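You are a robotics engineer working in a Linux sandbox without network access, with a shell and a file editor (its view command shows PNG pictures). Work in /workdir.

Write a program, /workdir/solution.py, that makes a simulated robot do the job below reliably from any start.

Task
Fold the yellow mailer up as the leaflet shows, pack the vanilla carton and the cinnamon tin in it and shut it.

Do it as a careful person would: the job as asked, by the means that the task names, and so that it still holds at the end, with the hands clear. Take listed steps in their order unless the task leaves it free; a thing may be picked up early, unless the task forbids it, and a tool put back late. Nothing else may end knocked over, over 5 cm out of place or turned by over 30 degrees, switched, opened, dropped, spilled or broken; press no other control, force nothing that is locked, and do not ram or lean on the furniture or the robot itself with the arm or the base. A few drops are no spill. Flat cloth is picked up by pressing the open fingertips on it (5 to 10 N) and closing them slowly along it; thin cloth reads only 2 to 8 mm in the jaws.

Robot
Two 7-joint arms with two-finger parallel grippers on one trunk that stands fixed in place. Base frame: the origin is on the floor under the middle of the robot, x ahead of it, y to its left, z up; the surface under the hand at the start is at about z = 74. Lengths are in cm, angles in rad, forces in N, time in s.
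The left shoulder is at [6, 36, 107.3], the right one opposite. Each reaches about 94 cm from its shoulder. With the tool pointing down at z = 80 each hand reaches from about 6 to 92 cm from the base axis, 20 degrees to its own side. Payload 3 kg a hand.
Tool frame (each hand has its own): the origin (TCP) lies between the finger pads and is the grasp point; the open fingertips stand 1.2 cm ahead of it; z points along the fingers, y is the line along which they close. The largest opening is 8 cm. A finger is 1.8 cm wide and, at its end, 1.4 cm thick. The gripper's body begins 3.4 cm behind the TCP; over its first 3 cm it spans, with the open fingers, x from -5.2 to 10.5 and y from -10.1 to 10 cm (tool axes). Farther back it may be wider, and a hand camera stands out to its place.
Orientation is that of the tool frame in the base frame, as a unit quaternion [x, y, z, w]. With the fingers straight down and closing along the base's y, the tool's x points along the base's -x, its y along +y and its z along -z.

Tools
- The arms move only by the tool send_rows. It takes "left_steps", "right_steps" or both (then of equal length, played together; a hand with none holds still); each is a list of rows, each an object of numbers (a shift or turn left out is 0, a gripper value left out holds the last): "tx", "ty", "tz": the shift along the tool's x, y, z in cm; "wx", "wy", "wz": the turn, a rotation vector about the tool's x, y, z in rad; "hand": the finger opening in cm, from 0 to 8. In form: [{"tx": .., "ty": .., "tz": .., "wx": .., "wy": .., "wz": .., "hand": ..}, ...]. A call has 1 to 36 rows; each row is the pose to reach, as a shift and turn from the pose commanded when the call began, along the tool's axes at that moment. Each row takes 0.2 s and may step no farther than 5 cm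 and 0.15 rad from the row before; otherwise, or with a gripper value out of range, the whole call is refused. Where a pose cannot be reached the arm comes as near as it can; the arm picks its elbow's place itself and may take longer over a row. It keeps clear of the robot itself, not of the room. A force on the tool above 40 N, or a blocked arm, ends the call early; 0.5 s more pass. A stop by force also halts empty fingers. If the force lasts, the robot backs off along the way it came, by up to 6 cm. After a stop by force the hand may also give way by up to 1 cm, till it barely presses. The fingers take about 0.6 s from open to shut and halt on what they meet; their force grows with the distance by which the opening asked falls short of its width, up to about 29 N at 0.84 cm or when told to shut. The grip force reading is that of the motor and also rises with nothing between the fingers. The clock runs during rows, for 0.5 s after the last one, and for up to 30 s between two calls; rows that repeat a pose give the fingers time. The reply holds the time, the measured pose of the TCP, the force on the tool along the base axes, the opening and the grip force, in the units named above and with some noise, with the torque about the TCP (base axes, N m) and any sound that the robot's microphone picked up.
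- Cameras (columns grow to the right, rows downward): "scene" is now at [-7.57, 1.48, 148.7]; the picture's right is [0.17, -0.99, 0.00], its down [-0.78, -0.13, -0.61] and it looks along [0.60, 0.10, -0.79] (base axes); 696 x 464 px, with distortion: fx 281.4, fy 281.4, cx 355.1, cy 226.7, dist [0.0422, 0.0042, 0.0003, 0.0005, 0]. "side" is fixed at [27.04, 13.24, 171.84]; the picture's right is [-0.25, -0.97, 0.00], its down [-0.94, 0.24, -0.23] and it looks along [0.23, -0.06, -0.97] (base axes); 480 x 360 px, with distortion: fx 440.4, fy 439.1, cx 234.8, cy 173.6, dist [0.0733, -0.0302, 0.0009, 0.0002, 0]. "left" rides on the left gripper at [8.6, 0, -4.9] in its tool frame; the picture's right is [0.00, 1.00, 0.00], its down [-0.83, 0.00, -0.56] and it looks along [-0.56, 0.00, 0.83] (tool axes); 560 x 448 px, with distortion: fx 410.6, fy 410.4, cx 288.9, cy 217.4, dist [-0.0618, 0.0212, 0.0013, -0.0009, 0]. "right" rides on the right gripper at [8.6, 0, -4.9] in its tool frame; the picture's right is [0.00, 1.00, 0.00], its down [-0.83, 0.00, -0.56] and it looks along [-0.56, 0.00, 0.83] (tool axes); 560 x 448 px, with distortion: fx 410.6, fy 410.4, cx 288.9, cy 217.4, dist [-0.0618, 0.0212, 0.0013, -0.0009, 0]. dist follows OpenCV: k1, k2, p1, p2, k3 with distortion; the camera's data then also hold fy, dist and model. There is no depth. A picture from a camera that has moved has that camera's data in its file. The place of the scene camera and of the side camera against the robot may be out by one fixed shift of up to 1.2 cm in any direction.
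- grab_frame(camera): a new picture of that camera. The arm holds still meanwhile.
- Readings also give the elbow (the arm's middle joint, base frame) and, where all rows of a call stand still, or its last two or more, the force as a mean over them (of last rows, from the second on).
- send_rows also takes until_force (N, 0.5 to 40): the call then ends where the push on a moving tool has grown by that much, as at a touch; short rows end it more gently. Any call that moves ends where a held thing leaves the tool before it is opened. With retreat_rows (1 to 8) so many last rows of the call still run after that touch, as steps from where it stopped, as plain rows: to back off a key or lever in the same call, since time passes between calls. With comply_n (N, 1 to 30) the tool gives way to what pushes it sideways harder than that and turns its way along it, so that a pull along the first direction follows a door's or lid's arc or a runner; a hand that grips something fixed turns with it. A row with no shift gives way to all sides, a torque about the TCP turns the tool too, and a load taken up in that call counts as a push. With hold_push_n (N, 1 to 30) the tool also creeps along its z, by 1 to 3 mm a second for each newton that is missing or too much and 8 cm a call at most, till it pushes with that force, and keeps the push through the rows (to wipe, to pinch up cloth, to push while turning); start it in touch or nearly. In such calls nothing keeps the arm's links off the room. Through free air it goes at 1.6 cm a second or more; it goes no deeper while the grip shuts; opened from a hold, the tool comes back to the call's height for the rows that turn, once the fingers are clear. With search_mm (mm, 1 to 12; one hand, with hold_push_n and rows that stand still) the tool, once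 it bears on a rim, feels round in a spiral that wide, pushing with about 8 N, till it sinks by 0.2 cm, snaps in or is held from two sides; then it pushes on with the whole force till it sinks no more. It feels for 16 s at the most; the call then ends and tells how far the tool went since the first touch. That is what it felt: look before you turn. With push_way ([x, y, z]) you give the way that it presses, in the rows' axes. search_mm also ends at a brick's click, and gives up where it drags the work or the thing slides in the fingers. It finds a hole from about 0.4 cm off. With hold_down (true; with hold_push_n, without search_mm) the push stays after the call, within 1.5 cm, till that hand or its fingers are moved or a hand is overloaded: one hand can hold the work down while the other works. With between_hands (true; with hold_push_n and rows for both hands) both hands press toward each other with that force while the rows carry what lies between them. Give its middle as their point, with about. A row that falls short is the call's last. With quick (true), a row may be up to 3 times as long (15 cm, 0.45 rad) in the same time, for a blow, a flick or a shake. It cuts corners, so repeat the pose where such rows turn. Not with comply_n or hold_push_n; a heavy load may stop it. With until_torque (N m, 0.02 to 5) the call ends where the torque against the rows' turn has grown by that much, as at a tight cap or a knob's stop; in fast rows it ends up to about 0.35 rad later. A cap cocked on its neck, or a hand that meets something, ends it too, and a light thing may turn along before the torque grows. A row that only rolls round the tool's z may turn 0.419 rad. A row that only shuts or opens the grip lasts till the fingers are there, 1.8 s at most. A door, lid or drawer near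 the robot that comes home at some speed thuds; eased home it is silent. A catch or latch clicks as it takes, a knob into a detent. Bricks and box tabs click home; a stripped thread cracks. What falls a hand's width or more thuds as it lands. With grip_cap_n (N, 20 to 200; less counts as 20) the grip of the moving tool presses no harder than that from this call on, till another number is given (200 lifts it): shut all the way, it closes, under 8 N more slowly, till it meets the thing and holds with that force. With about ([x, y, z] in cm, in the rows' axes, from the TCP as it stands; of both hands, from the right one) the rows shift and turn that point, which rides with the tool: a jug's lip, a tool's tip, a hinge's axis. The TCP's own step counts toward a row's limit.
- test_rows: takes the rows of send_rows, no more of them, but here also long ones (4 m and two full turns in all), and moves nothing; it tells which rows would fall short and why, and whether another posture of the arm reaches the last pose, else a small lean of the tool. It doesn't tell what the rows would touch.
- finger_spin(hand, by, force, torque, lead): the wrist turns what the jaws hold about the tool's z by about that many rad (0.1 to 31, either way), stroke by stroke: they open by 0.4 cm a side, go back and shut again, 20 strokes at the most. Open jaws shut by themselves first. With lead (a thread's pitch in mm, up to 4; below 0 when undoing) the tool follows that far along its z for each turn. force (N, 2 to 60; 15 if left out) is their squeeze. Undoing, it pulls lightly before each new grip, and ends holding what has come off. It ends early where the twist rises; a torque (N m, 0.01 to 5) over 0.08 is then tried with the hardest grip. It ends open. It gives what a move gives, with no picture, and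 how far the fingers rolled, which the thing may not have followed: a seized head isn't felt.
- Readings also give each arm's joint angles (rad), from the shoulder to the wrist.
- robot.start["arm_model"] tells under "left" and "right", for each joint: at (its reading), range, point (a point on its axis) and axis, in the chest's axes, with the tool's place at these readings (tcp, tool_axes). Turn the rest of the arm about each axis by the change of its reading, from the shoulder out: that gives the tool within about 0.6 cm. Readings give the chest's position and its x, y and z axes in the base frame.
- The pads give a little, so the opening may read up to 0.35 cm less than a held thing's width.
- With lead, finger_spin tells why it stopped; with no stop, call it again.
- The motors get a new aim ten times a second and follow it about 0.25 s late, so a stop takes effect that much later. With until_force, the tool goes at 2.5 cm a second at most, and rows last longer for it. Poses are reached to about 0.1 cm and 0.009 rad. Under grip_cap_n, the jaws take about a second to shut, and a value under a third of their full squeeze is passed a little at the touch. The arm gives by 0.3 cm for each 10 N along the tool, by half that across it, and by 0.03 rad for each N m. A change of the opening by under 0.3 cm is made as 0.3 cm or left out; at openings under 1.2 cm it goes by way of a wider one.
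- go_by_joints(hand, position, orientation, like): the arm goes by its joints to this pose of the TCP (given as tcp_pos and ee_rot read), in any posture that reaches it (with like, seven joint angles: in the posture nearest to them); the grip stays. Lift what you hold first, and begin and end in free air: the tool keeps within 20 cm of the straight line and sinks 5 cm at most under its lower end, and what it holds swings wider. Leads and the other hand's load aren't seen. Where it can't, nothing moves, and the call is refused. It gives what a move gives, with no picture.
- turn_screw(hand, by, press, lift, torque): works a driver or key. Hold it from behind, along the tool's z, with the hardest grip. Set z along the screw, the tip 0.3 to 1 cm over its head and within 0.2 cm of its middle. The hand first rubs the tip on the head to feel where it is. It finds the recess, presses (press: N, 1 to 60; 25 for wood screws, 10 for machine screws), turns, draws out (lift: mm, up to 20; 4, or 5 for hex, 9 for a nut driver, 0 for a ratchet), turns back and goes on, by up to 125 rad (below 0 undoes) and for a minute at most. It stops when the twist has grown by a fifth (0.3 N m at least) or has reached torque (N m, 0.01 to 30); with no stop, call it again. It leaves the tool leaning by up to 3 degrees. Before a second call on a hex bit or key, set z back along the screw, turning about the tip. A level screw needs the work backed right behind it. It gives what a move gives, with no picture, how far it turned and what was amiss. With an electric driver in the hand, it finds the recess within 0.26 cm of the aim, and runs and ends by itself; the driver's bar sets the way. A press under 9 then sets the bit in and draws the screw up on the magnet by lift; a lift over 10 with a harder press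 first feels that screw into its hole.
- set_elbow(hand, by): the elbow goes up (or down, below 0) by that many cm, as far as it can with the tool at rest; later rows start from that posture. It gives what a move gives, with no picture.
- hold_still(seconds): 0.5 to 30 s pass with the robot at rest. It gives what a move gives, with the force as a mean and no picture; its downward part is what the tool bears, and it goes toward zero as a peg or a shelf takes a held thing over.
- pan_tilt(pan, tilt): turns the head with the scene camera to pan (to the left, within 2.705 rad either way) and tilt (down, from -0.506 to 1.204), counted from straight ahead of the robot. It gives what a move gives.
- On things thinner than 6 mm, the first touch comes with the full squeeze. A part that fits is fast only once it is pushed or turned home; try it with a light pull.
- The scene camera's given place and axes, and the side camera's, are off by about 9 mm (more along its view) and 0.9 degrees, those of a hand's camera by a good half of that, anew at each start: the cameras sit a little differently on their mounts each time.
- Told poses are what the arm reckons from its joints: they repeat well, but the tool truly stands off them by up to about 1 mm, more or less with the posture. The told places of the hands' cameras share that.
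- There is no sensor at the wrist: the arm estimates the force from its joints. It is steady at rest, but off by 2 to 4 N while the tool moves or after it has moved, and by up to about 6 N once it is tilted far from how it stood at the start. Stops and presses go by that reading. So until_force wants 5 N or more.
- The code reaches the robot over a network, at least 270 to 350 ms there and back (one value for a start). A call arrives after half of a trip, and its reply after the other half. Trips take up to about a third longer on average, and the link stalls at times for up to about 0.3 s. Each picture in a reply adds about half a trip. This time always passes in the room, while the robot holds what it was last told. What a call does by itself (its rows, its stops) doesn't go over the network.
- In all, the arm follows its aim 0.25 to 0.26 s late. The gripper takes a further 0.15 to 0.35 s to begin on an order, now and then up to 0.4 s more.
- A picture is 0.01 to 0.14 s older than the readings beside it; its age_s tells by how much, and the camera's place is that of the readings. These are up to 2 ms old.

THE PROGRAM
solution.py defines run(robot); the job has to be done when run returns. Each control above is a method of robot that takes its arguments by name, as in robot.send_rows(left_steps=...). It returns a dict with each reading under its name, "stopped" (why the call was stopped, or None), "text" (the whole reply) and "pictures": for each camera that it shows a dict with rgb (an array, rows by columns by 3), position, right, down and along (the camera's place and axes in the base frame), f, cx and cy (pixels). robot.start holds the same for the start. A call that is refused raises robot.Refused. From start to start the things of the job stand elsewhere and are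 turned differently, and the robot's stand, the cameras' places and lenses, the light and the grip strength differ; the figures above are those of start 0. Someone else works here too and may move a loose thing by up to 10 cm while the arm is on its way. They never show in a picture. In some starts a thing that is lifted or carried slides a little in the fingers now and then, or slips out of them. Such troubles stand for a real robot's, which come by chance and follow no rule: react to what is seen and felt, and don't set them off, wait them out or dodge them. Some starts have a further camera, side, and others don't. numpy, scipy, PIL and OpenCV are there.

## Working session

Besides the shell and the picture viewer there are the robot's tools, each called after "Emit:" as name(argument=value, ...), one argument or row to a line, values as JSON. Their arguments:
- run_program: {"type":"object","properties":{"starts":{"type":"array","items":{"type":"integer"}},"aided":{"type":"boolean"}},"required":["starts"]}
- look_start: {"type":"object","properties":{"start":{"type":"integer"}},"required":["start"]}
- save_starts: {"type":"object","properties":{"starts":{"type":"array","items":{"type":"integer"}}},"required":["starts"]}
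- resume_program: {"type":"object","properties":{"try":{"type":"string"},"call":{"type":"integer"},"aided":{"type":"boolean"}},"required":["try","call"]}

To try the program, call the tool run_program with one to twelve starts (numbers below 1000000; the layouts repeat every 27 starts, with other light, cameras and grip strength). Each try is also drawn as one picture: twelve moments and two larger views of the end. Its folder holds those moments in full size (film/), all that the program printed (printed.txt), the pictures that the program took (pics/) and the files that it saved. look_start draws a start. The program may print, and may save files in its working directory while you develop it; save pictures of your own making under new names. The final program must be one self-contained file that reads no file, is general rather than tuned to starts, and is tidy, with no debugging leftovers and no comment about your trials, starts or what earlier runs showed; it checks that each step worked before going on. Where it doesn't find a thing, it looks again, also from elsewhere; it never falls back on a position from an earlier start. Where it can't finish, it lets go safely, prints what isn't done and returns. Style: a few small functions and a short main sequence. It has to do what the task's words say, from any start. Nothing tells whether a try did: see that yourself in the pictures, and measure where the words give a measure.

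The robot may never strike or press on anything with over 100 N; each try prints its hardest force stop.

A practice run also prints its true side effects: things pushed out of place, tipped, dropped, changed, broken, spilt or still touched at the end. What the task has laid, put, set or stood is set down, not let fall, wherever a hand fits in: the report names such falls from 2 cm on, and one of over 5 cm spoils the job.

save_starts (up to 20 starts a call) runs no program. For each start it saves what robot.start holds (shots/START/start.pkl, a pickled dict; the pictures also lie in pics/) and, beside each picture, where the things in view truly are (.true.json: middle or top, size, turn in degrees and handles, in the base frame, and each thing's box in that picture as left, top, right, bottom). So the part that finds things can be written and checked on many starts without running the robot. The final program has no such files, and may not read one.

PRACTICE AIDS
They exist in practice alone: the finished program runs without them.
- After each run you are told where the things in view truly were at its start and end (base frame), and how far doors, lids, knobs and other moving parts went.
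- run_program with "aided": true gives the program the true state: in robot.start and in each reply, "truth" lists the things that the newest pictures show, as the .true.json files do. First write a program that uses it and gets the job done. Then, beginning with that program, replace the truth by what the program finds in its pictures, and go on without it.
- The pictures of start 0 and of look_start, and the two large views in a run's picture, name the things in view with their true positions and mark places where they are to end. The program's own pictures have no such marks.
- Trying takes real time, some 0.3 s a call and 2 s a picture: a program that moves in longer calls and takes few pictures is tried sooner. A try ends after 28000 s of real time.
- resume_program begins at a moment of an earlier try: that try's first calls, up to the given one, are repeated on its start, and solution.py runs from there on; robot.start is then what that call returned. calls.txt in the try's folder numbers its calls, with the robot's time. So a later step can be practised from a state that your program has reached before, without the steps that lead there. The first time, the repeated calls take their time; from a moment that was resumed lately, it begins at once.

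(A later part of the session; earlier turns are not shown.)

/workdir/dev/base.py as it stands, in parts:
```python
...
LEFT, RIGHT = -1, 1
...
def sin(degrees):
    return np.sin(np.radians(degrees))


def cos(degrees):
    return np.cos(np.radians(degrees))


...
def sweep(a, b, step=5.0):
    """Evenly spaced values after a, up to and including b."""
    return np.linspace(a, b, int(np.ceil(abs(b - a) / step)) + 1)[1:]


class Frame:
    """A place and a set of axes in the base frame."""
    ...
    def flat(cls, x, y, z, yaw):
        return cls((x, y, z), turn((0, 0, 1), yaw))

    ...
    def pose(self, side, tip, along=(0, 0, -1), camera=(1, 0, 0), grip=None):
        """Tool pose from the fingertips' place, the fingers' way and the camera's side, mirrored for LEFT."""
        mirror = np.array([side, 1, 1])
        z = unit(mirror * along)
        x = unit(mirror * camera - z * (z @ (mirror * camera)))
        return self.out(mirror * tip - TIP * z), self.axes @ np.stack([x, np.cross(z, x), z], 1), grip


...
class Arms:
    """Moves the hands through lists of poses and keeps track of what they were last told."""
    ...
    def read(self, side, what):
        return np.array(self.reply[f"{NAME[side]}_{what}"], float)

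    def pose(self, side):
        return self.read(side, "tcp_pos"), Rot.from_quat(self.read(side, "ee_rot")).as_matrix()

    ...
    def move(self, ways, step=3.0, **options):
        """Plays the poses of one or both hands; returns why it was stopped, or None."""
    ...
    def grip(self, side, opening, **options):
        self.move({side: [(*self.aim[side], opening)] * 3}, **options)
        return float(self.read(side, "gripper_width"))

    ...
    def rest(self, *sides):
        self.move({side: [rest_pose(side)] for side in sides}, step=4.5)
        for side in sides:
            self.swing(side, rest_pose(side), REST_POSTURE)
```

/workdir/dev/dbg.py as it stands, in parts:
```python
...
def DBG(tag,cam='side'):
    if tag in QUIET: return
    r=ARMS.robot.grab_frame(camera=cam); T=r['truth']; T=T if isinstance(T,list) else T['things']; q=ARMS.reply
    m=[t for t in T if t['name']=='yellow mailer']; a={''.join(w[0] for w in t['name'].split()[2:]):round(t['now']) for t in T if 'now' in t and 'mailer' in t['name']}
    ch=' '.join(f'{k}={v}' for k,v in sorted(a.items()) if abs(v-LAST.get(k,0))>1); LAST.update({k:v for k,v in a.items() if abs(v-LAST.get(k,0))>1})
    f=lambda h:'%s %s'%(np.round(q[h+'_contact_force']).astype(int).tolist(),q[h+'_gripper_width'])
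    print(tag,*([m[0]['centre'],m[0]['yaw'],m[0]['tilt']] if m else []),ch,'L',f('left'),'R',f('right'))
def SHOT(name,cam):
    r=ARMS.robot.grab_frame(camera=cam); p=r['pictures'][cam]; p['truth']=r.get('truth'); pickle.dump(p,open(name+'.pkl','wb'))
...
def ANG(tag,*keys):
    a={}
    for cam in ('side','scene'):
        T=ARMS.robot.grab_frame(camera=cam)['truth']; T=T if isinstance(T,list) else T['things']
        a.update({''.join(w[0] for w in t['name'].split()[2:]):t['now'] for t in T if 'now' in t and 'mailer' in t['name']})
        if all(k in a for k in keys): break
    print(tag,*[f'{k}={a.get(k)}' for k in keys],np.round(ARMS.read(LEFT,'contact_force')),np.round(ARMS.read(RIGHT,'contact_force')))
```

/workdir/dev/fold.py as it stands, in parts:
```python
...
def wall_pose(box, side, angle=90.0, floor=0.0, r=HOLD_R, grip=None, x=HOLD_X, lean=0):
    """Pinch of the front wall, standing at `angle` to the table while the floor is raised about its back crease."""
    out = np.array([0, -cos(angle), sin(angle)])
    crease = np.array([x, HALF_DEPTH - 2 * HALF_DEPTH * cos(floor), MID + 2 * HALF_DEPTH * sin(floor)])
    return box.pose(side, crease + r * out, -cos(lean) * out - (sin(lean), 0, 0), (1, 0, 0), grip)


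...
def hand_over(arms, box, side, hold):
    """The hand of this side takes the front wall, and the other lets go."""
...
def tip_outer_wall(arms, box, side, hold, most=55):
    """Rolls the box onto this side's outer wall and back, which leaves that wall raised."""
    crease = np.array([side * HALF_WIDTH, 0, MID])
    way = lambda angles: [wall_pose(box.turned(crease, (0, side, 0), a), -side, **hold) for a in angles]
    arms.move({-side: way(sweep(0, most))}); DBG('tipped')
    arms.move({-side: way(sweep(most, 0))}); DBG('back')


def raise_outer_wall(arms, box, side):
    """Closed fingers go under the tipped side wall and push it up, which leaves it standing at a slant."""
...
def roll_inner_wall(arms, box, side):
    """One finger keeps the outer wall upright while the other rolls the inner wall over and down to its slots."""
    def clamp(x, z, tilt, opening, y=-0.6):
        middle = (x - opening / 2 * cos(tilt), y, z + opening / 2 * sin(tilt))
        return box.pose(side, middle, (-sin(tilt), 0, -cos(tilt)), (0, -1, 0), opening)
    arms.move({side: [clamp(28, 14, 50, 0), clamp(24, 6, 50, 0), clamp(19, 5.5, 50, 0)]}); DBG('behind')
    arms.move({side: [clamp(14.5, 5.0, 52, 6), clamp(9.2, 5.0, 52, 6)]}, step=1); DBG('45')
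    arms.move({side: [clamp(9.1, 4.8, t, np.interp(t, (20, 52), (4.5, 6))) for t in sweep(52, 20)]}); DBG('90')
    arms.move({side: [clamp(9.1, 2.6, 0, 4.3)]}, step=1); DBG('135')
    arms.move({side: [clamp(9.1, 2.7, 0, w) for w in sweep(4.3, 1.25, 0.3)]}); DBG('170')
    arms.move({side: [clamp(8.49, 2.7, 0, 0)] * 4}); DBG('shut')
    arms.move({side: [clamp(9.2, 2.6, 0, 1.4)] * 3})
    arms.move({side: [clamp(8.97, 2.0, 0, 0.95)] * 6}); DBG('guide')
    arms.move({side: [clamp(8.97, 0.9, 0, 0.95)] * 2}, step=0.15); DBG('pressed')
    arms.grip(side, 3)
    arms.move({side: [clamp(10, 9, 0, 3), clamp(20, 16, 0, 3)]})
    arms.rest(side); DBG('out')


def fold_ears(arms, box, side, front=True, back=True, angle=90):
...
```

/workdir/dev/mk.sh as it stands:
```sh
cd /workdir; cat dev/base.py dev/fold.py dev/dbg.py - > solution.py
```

Emit:
resume_program(
  try="027_start22",
  call=88,
  aided=true,
)

```text
start 22: the program ran to its end; ended at 262 s after 32 calls; force stops 1, the hardest at 42 N; side effects: gift mailer front is still touched; gift mailer left back ear is still touched; picture: runs/035_start22/film.png
truly, at the start (base frame, cm): yellow mailer middle [51.7, -6.1, 74.1], turned -86.0 degrees; vanilla carton middle [58.1, 21.1, 74.8], turned 19.0 degrees; yellow mailer inside top [52.1, -6.1, 74.3], turned -86.0 degrees; cinnamon tin middle [72.9, -24.5, 74.8], turned -99.0 degrees; yellow mailer left inner wall middle [50.4, 12.2, 74.1], turned to 0.0 degrees (shut 90.0, open 0.0); yellow mailer left wall top middle [50.7, 9.0, 74.1], turned to 0.0 degrees (shut 90.0, open 0.0); yellow mailer right inner wall middle [52.9, -24.4, 74.1], turned to 0.0 degrees (shut 90.0, open 0.0); yellow mailer left back ear middle [59.1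, 5.3, 74.1], turned to 0.0 degrees (shut 90.0, open 0.0); yellow mailer right wall top middle [52.7, -21.1, 74.1], turned to 0.0 degrees (shut 90.0, open 0.0); yellow mailer left outer wall middle [50.9, 5.7, 74.1], turned to -0.0 degrees (shut 90.0, open 0.0); yellow mailer right back ear middle [60.6, -16.4, 74.1], turned to 0.0 degrees (shut 90.0, open 0.0); yellow mailer right outer wall middle [52.4, -17.9, 74.1], turned to -0.0 degrees (shut 90.0, open 0.0); yellow mailer left lid wing middle [67.6, 4.9, 74.1], turned to 0.0 degrees (shut 90.0, open 0.0); yellow mailer right lid wing middle [68.9, -14.8, 74.1], turned to 0.0 degrees (shut 90.0, open 0.0); yellow mailer left front ear middle [42.7, 4.2, 74.1], turned to -0.0 degrees (shut 90.0, open 0.0); yellow mailer right front ear middle [44.2, -17.5, 74.1], turned to -0.0 degrees (shut 90.0, open 0.0)
truly, at the end (base frame, cm): yellow mailer middle [52.3, -2.2, 74.2], turned -90.0 degrees; vanilla carton middle [74.0, 24.0, 74.8], turned 0.0 degrees; yellow mailer inside top [52.7, -2.2, 74.3], turned -90.0 degrees; cinnamon tin middle [72.9, -24.5, 74.8], turned -99.0 degrees; yellow mailer left front ear middle [46.9, 8.6, 77.0], turned to 0.0 degrees (shut 90.0, open 0.0); yellow mailer left outer wall middle [52.2, 9.6, 74.2], turned to 0.8 degrees (shut 90.0, open 0.0); yellow mailer front wall middle [46.9, -2.2, 77.1], turned to 90.2 degrees (shut 90.0, open 0.0); yellow mailer left wall top middle [52.2, 12.9, 74.3], turned to -0.0 degrees (shut 90.0, open 0.0); yellow mailer left inner wall middle [52.2, 16.1, 74.3], turned to -0.0 degrees (shut 90.0, open 0.0); yellow mailer back wall middle [58.0, -2.2, 77.1], turned to 83.4 degrees (shut 90.0, open 0.0); yellow mailer left lid wing middle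 [59.0, 7.7, 85.3], turned to 0.8 degrees (shut 90.0, open 0.0); yellow mailer lid middle [59.1, -2.2, 85.2], turned to -0.3 degrees (shut 90.0, open 0.0); yellow mailer right inner wall middle [52.3, -11.9, 80.8], turned to 47.2 degrees (shut 90.0, open 0.0); yellow mailer right outer wall middle [52.3, -12.9, 76.5], turned to 51.4 degrees (shut 90.0, open 0.0); yellow mailer right wall top middle [52.3, -14.6, 79.2], turned to 55.0 degrees (shut 90.0, open 0.0); yellow mailer tuck flap middle [60.0, -2.2, 93.0], turned to 0.2 degrees (shut 90.0, open 0.0)
truly, parts that move: yellow mailer left inner wall turns from 90 (shut) to 0 (open) degrees: 0 at the start, 0 to 0 on the way, -0 at the end; yellow mailer left wall top turns from 90 (shut) to 0 (open) degrees: 0 at the start, 0 to 0 on the way, -0 at the end; yellow mailer right inner wall turns from 90 (shut) to 0 (open) degrees: 0 at the start, 0 to 83.2 on the way, 47.2 at the end; yellow mailer left back ear turns from 90 (shut) to 0 (open) degrees: 0 at the start, 0 to 85.1 on the way, 85 at the end; yellow mailer right wall top turns from 90 (shut) to 0 (open) degrees: 0 at the start, 0 to 99.2 on the way, 55 at the end; yellow mailer left outer wall turns from 90 (shut) to 0 (open) degrees: -0 at the start, -0 to 0.8 on the way, 0.8 at the end; yellow mailer right back ear turns from 90 (shut) to 0 (open) degrees: 0 at the start, 0 to 90 on the way, 85.4 at the end; yellow mailer right outer wall turns from 90 (shut) to 0 (open) degrees: -0 at the start, -0 to 90.4 on the way, 51.4 at the end
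trapped [52.0, -2.1, 74.2] -90.0 0 bw=88 fw=91 rbe=85 row=23 L [-6, 2, 10] 0.28 R [2, 3, 0] 7.95
trap fw=91.4 bw=88.2 row=None rwt=0.4 riw=0.4 [-2.  0.  9.] [-0.  4.  0.]
90 [52.3, -2.1, 74.2] -90.0 0 rbe=90 rfe=90 riw=11 row=90 rwt=78 L [0, -2, 9] 0.28 R [-1, -2, 3] 4.48
135 [52.3, -2.1, 74.2] -90.0 0 riw=37 rwt=99 L [0, -1, 8] 0.28 R [1, -1, 4] 4.23
170 [52.2, -2.2, 74.2] -90.0 0 riw=69 rwt=93 L [-1, -2, 8] 0.28 R [2, 7, 1] 1.96
shut [52.2, -2.2, 74.2] -90.0 0  L [-1, -3, 8] 0.28 R [1, 5, 1] 1.96
guide [52.2, -2.2, 74.1] -90.0 0 riw=74 rwt=90 L [0, -4, 6] 0.28 R [-5, 1, 18] 1.9
  ! 250.0 'stopped in row 7 (right hand): the force on the tool passed ['stopped in row 7 (right hand): the force on the tool passed its limit at 42 N (the readings are from after the stop); the commanded pose is now the measured one']
pressed [52.3, -2.2, 74.2] -90.0 0 bw=85 riw=83 rwt=82 L [0, 2, 1] 0.28 R [1, 0, 2] 1.79
out [52.3, -2.2, 74.2] -90.0 0 bw=83 rbe=85 rfe=87 riw=47 row=51 L [-1, 1, 4] 0.28 R [0, 0, 0] 2.97
done fw=90.2 bw=83.4 row=51.4 rwt=55.0 riw=47.2 [-1.  1.  4.] [-0.  0.  0.]
```

```bash
cd /workdir; tail -18 runs/035_start22/calls.txt | tr '\n' ';'
sh dev/mk.sh <<'E'
def run(robot):
    global ARMS,QUIET
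    ARMS=arms=Arms(robot); box=pl=Frame.flat(52,-2,74,-90); side=RIGHT
    hold=dict(angle=85,x=7.4,r=1.4,lean=8); K=('fw','bw','row','rwt','riw')
    def clamp(x, z, tilt, opening, y=-0.6):
        middle = (x - opening / 2 * cos(tilt), y, z + opening / 2 * sin(tilt))
        return box.pose(side, middle, (-sin(tilt), 0, -cos(tilt)), (0, -1, 0), opening)
    ANG('start',*K)
    arms.move({side: [clamp(9.35, 2.9, -10, 4.3)]+[clamp(9.35, 2.7, -10, w) for w in sweep(4.3,1.35,0.3)]+[clamp(9.35, 2.7, -10, 1.35)]*3}); ANG('170',*K); print(arms.read(side,'gripper_width'))
    arms.move({side: [clamp(9.2, 2.6, -6, 0.95),clamp(9.1, 2.5, -3, 0.95)]+[clamp(9, 2.4, 0, 0.95)]*5}); ANG('180',*K); print(arms.read(side,'gripper_width'))
    arms.move({side: [clamp(9, 1.2, 0, 0.95)] * 2}, step=0.15); ANG('pressed',*K); print(arms.read(side,'gripper_width'))
    arms.grip(side, 3); ANG('open',*K)
    arms.move({side: [clamp(10, 9, 0, 3)]}); ANG('out',*K); SHOT('c','right')
E
```

```text
103 237.6 s send_rows;104 237.9 s grab_frame;105 241.2 s send_rows;106 241.6 s grab_frame;107 243.3 s send_rows;108 243.7 s grab_frame;109 245.3 s send_rows;110 247.3 s send_rows;111 247.7 s grab_frame;112 250.0 s send_rows;113 250.4 s grab_frame;114 252.9 s send_rows;115 255.4 s send_rows;116 258.0 s send_rows;117 260.7 s go_by_joints;118 261.1 s grab_frame;119 261.6 s grab_frame;120 262.1 s grab_frame;
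```

Emit:
resume_program(
  try="035_start22",
  call=104,
  aided=true,
)

```text
start 22: the program ran to its end; ended at 259 s after 15 calls; force stops 0; side effects: gift mailer front is still touched; picture: runs/036_start22/film.png
truly, at the start (base frame, cm): yellow mailer middle [51.7, -6.1, 74.1], turned -86.0 degrees; vanilla carton middle [58.1, 21.1, 74.8], turned 19.0 degrees; yellow mailer inside top [52.1, -6.1, 74.3], turned -86.0 degrees; cinnamon tin middle [72.9, -24.5, 74.8], turned -99.0 degrees; yellow mailer left inner wall middle [50.4, 12.2, 74.1], turned to 0.0 degrees (shut 90.0, open 0.0); yellow mailer left wall top middle [50.7, 9.0, 74.1], turned to 0.0 degrees (shut 90.0, open 0.0); yellow mailer right inner wall middle [52.9, -24.4, 74.1], turned to 0.0 degrees (shut 90.0, open 0.0); yellow mailer left back ear middle [59.1, 5.3, 74.1], turned to 0.0 degrees (shut 90.0, open 0.0); yellow mailer right wall top middle [52.7, -21.1, 74.1], turned to 0.0 degrees (shut 90.0, open 0.0); yellow mailer left outer wall middle [50.9, 5.7, 74.1], turned to -0.0 degrees (shut 90.0, open 0.0); yellow mailer right back ear middle [60.6, -16.4, 74.1], turned to 0.0 degrees (shut 90.0, open 0.0); yellow mailer right outer wall middle [52.4, -17.9, 74.1], turned to -0.0 degrees (shut 90.0, open 0.0); yellow mailer left lid wing middle [67.6, 4.9, 74.1], turned to 0.0 degrees (shut 90.0, open 0.0); yellow mailer right lid wing middle [68.9, -14.8, 74.1], turned to 0.0 degrees (shut 90.0, open 0.0); yellow mailer left front ear middle [42.7, 4.2, 74.1], turned to -0.0 degrees (shut 90.0, open 0.0); yellow mailer right front ear middle [44.2, -17.5, 74.1], turned to -0.0 degrees (shut 90.0, open 0.0)
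truly, at the end (base frame, cm): yellow mailer middle [52.3, -2.1, 74.2], turned -90.0 degrees; vanilla carton middle [74.0, 24.0, 74.8], turned 0.0 degrees; yellow mailer inside top [52.7, -2.1, 74.3], turned -90.0 degrees; cinnamon tin middle [72.9, -24.5, 74.8], turned -99.0 degrees; yellow mailer left front ear middle [46.9, 8.8, 77.0], turned to 0.0 degrees (shut 90.0, open 0.0); yellow mailer right wall top middle [52.3, -10.6, 80.1], turned to 81.7 degrees (shut 90.0, open 0.0); yellow mailer right inner wall middle [52.3, -10.2, 77.3], turned to 97.5 degrees (shut 90.0, open 0.0); yellow mailer right lid wing middle [58.2, -11.9, 85.3], turned to 1.3 degrees (shut 90.0, open 0.0); yellow mailer right outer wall middle [52.3, -10.9, 77.2], turned to 89.6 degrees (shut 90.0, open 0.0); yellow mailer left outer wall middle [52.3, 9.7, 74.2], turned to 0.8 degrees (shut 90.0, open 0.0); yellow mailer right front ear middle [49.3, -10.6, 77.0], turned to 89.5 degrees (shut 90.0, open 0.0); yellow mailer front wall middle [46.9, -2.1, 77.1], turned to 90.8 degrees (shut 90.0, open 0.0); yellow mailer left wall top middle [52.2, 13.0, 74.3], turned to -0.0 degrees (shut 90.0, open 0.0); yellow mailer lid middle [58.2, -2.1, 85.3], turned to -0.3 degrees (shut 90.0, open 0.0); yellow mailer left inner wall middle [52.2, 16.2, 74.3], turned to -0.0 degrees (shut 90.0, open 0.0); yellow mailer back wall middle [57.8, -2.1, 77.1], turned to 87.8 degrees (shut 90.0, open 0.0)
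truly, parts that move: yellow mailer left inner wall turns from 90 (shut) to 0 (open) degrees: 0 at the start, 0 to 0 on the way, -0 at the end; yellow mailer left wall top turns from 90 (shut) to 0 (open) degrees: 0 at the start, 0 to 0 on the way, -0 at the end; yellow mailer right inner wall turns from 90 (shut) to 0 (open) degrees: 0 at the start, 0 to 99.7 on the way, 97.5 at the end; yellow mailer left back ear turns from 90 (shut) to 0 (open) degrees: 0 at the start, 0 to 85.2 on the way, 85.1 at the end; yellow mailer right wall top turns from 90 (shut) to 0 (open) degrees: 0 at the start, 0 to 99.2 on the way, 81.7 at the end; yellow mailer left outer wall turns from 90 (shut) to 0 (open) degrees: -0 at the start, -0 to 0.8 on the way, 0.8 at the end; yellow mailer right back ear turns from 90 (shut) to 0 (open) degrees: 0 at the start, 0 to 90 on the way, 89.5 at the end; yellow mailer right outer wall turns from 90 (shut) to 0 (open) degrees: -0 at the start, -0 to 90.4 on the way, 89.6 at the end
start fw=91.1 bw=88.3 row=90.4 rwt=99.1 riw=36.6 [ 0. -1.  9.] [ 1. -0.  3.]
  ! 242.8 'stopped in row 15 (right hand): the held thing left the too ['stopped in row 15 (right hand): the held thing left the tool; the commanded pose is now the measured one']
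  ~ 244.8 heard: click, click
170 fw=90.6 bw=87.0 row=89.6 rwt=80.4 riw=99.2 [-1. -0.  3.] [ 1.  2. -1.]
1.34
  ! 247.0 'stopped in row 6 (right hand): the held thing left the tool ['stopped in row 6 (right hand): the held thing left the tool; the commanded pose is now the measured one']
180 fw=90.8 bw=87.7 row=89.9 rwt=80.6 riw=99.7 [-0.  2.  1.] [-1. -1.  3.]
0.95
pressed fw=90.9 bw=87.8 row=90.0 rwt=81.6 riw=98.7 [0. 2. 1.] [-1. -4. 13.]
0.95
open fw=90.9 bw=87.8 row=89.6 rwt=81.7 riw=97.5 [-1.  1.  1.] [0. 0. 1.]
out fw=90.8 bw=87.8 row=89.6 rwt=81.7 riw=97.5 [0. 0. 1.] [ 1. -1. -2.]
```

```bash
cd /workdir
python - <<'E'
s=open('dev/fold.py').read()
a=s.index("    arms.move({side: [clamp(9.1, 2.7, 0, w)"); b=s.index("    arms.grip(side, 3)\n    arms.move({side: [clamp(10, 9")
s=s[:a]+'''    arms.move({side: [clamp(9.35, 2.9, -10, 4.3)] + [clamp(9.35, 2.7, -10, w) for w in sweep(4.3, 1.35, 0.3)] +
                     [clamp(9.35, 2.7, -10, 1.35)] * 3}); DBG('170')
    arms.move({side: [clamp(9.2, 2.6, -6, 0.95), clamp(9.1, 2.5, -3, 0.95)] + [clamp(9, 2.4, 0, 0.95)] * 5}); DBG('180')
    arms.move({side: [clamp(9, 1.2, 0, 0.95)] * 2}, step=0.15); DBG('pressed')
'''+s[b:]
open('dev/fold.py','w').write(s)
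E
sh dev/mk.sh <<'E'
def run(robot):
    global ARMS,QUIET
    ARMS=arms=Arms(robot); pl=Frame.flat(52,-2,74,-90); QUIET=('pushed','behind','ear0','ear1','both','slant','left','45')
    hold=dict(angle=85,x=7.4,r=1.4,lean=8); K=('fw','bw','low','lwt','liw')
    arms.move({RIGHT:[pl.pose(RIGHT,(20,-1,16),camera=(0,-1,0))]}); arms.rest(RIGHT)
    arms.move({LEFT:[wall_pose(pl,LEFT,**dict(hold,angle=90))]*2}); DBG('eased')
    hold=dict(lean=20,x=5.5)
    hand_over(arms,pl,RIGHT,hold)
    fold_ears(arms,pl,LEFT,back=False)
    tip_outer_wall(arms,pl,LEFT,hold)
    raise_outer_wall(arms,pl,LEFT)
    roll_inner_wall(arms,pl,LEFT); ANG('done',*K)
E
```

```text
(no output)
```

Emit:
resume_program(
  try="036_start22",
  call=119,
  aided=true,
)

```text
start 22: the program ran to its end; ended at 363 s after 50 calls; force stops 0; side effects: gift mailer front is still touched; picture: runs/037_start22/film.png
truly, at the start (base frame, cm): yellow mailer middle [51.7, -6.1, 74.1], turned -86.0 degrees; vanilla carton middle [58.1, 21.1, 74.8], turned 19.0 degrees; yellow mailer inside top [52.1, -6.1, 74.3], turned -86.0 degrees; cinnamon tin middle [72.9, -24.5, 74.8], turned -99.0 degrees; yellow mailer left inner wall middle [50.4, 12.2, 74.1], turned to 0.0 degrees (shut 90.0, open 0.0); yellow mailer left wall top middle [50.7, 9.0, 74.1], turned to 0.0 degrees (shut 90.0, open 0.0); yellow mailer right inner wall middle [52.9, -24.4, 74.1], turned to 0.0 degrees (shut 90.0, open 0.0); yellow mailer left back ear middle [59.1, 5.3, 74.1], turned to 0.0 degrees (shut 90.0, open 0.0); yellow mailer right wall top middle [52.7, -21.1, 74.1], turned to 0.0 degrees (shut 90.0, open 0.0); yellow mailer left outer wall middle [50.9, 5.7, 74.1], turned to -0.0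 degrees (shut 90.0, open 0.0); yellow mailer right back ear middle [60.6, -16.4, 74.1], turned to 0.0 degrees (shut 90.0, open 0.0); yellow mailer right outer wall middle [52.4, -17.9, 74.1], turned to -0.0 degrees (shut 90.0, open 0.0); yellow mailer left lid wing middle [67.6, 4.9, 74.1], turned to 0.0 degrees (shut 90.0, open 0.0); yellow mailer right lid wing middle [68.9, -14.8, 74.1], turned to 0.0 degrees (shut 90.0, open 0.0); yellow mailer left front ear middle [42.7, 4.2, 74.1], turned to -0.0 degrees (shut 90.0, open 0.0); yellow mailer right front ear middle [44.2, -17.5, 74.1], turned to -0.0 degrees (shut 90.0, open 0.0)
truly, at the end (base frame, cm): yellow mailer middle [52.0, -2.0, 74.2], turned -90.0 degrees; vanilla carton middle [74.0, 24.0, 74.8], turned 0.0 degrees; yellow mailer inside top [52.4, -2.0, 74.3], turned -90.0 degrees; cinnamon tin middle [72.9, -24.5, 74.8], turned -99.0 degrees; yellow mailer right inner wall middle [52.0, -10.1, 77.2], turned to 97.5 degrees (shut 90.0, open 0.0); yellow mailer front wall middle [46.6, -2.0, 77.1], turned to 90.0 degrees (shut 90.0, open 0.0); yellow mailer right wall top middle [52.0, -10.5, 80.1], turned to 81.7 degrees (shut 90.0, open 0.0); yellow mailer right outer wall middle [52.0, -10.8, 77.1], turned to 89.6 degrees (shut 90.0, open 0.0); yellow mailer back wall middle [57.4, -2.0, 77.1], turned to 89.4 degrees (shut 90.0, open 0.0); yellow mailer right lid wing middle [57.5, -11.8, 85.3], turned to 1.3 degrees (shut 90.0, open 0.0); yellow mailer lid middle [57.5, -2.0, 85.3], turned to -0.3 degrees (shut 90.0, open 0.0); yellow mailer left front ear middle [48.9, 6.5, 77.0], turned to 89.5 degrees (shut 90.0, open 0.0); yellow mailer left inner wall middle [52.0, 6.1, 77.3], turned to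 98.0 degrees (shut 90.0, open 0.0); yellow mailer left wall top middle [52.0, 6.5, 80.1], turned to 81.2 degrees (shut 90.0, open 0.0); yellow mailer left outer wall middle [52.0, 6.9, 77.1], turned to 89.6 degrees (shut 90.0, open 0.0); yellow mailer left back ear middle [55.0, 6.5, 77.0], turned to 89.5 degrees (shut 90.0, open 0.0)
truly, parts that move: yellow mailer left inner wall turns from 90 (shut) to 0 (open) degrees: 0 at the start, 0 to 109.4 on the way, 98 at the end; yellow mailer left wall top turns from 90 (shut) to 0 (open) degrees: 0 at the start, 0 to 99.3 on the way, 81.2 at the end; yellow mailer right inner wall turns from 90 (shut) to 0 (open) degrees: 0 at the start, 0 to 99.7 on the way, 97.5 at the end; yellow mailer left back ear turns from 90 (shut) to 0 (open) degrees: 0 at the start, 0 to 90.1 on the way, 89.5 at the end; yellow mailer right wall top turns from 90 (shut) to 0 (open) degrees: 0 at the start, 0 to 99.1 on the way, 81.7 at the end; yellow mailer left outer wall turns from 90 (shut) to 0 (open) degrees: -0 at the start, -0 to 90.4 on the way, 89.6 at the end; yellow mailer right back ear turns from 90 (shut) to 0 (open) degrees: 0 at the start, 0 to 0 on the way, 0 at the end; yellow mailer right outer wall turns from 90 (shut) to 0 (open) degrees: -0 at the start, -0 to 90.4 on the way, 89.6 at the end
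eased [52.0, -2.0, 74.2] -90.0 0 bw=88 fw=90 lbe=85 rfe=90 riw=98 row=90 L [1, 2, 1] 0.28 R [0, 0, -1] 2.94
handed [52.0, -2.0, 74.2] -90.0 0 rwt=82 L [1, 0, 0] 3.0 R [0, 0, 1] 0.28
ear2 [52.0, -2.0, 74.2] -90.0 0 lfe=164 L [-3, -2, -1] 5.99 R [0, -1, 0] 0.28
ear3 [52.0, -2.0, 74.2] -90.0 0 lfe=87 L [-3, -2, -2] 5.99 R [1, -1, 0] 0.28
tipped [52.1, 1.9, 81.5] -90.0 54 low=52 lwt=2 L [0, 1, 0] 5.99 R [1, -2, 1] 0.28
back [52.0, -2.0, 74.2] -90.0 0 low=23 L [2, 2, 0] 5.99 R [-1, 0, 1] 0.28
raised [52.0, -2.0, 74.2] -90.0 0 lbe=89 lfe=89 low=89 L [-4, -1, -2] 0.0 R [0, -2, 1] 0.28
90 [52.0, -2.1, 74.2] -90.0 0 liw=11 lwt=80 L [-1, -1, 2] 4.48 R [-1, 2, 1] 0.28
135 [52.0, -2.0, 74.2] -90.0 0 liw=37 lwt=99 L [0, -3, 2] 4.2 R [0, 1, 0] 0.28
  ! 343.0 'stopped in row 14 (left hand): the held thing left the tool ['stopped in row 14 (left hand): the held thing left the tool; the commanded pose is now the measured one']
170 [52.0, -2.0, 74.2] -90.0 0 liw=108 lwt=72 L [1, 1, -1] 1.2 R [-1, -2, 0] 0.28
  ! 346.7 'stopped in row 5 (left hand): the held thing left the tool; ['stopped in row 5 (left hand): the held thing left the tool; the commanded pose is now the measured one']
180 [52.0, -2.0, 74.2] -90.0 0 liw=104 lwt=76 L [1, 2, 2] 0.95 R [-1, 0, 0] 0.28
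  ~ 351.7 heard: click, click
pressed [52.0, -2.0, 74.2] -90.0 0 liw=99 lwt=81 L [0, 4, 12] 0.95 R [0, 0, 0] 0.28
out [52.0, -2.0, 74.2] -90.0 0  L [0, 0, -1] 2.94 R [0, 0, -2] 0.28
done fw=90.0 bw=89.4 low=89.6 lwt=81.2 liw=98.0 [ 0. -0. -1.] [ 0.  0. -2.]
```

```bash
cd /workdir && ls dev runs | head -80
```

```text
dev:
a.st
b.st
base.py
c.st
d.st
dbg.py
fold.py
k1.py
k2.py
k3.py
kin.py
lib0.py
lib1.py
loc.py
mk.sh
room.py
sim.py
sw.py
t1.py
t2.py
t3.py
viz.py

runs:
003_start0
004_start0
005_start22
006_start22
007_start22
008_start22
009_start22
010_start22
011_start22
012_start22
013_start22
014_start22
015_start22
016_start22
017_start22
018_start22
019_start22
020_start22
021_start22
022_start22
023_start22
024_start22
025_start22
026_start22
027_start22
028_start22
029_start22
030_start22
031_start22
032_start22
033_start22
034_start22
035_start22
036_start22
037_start22
```

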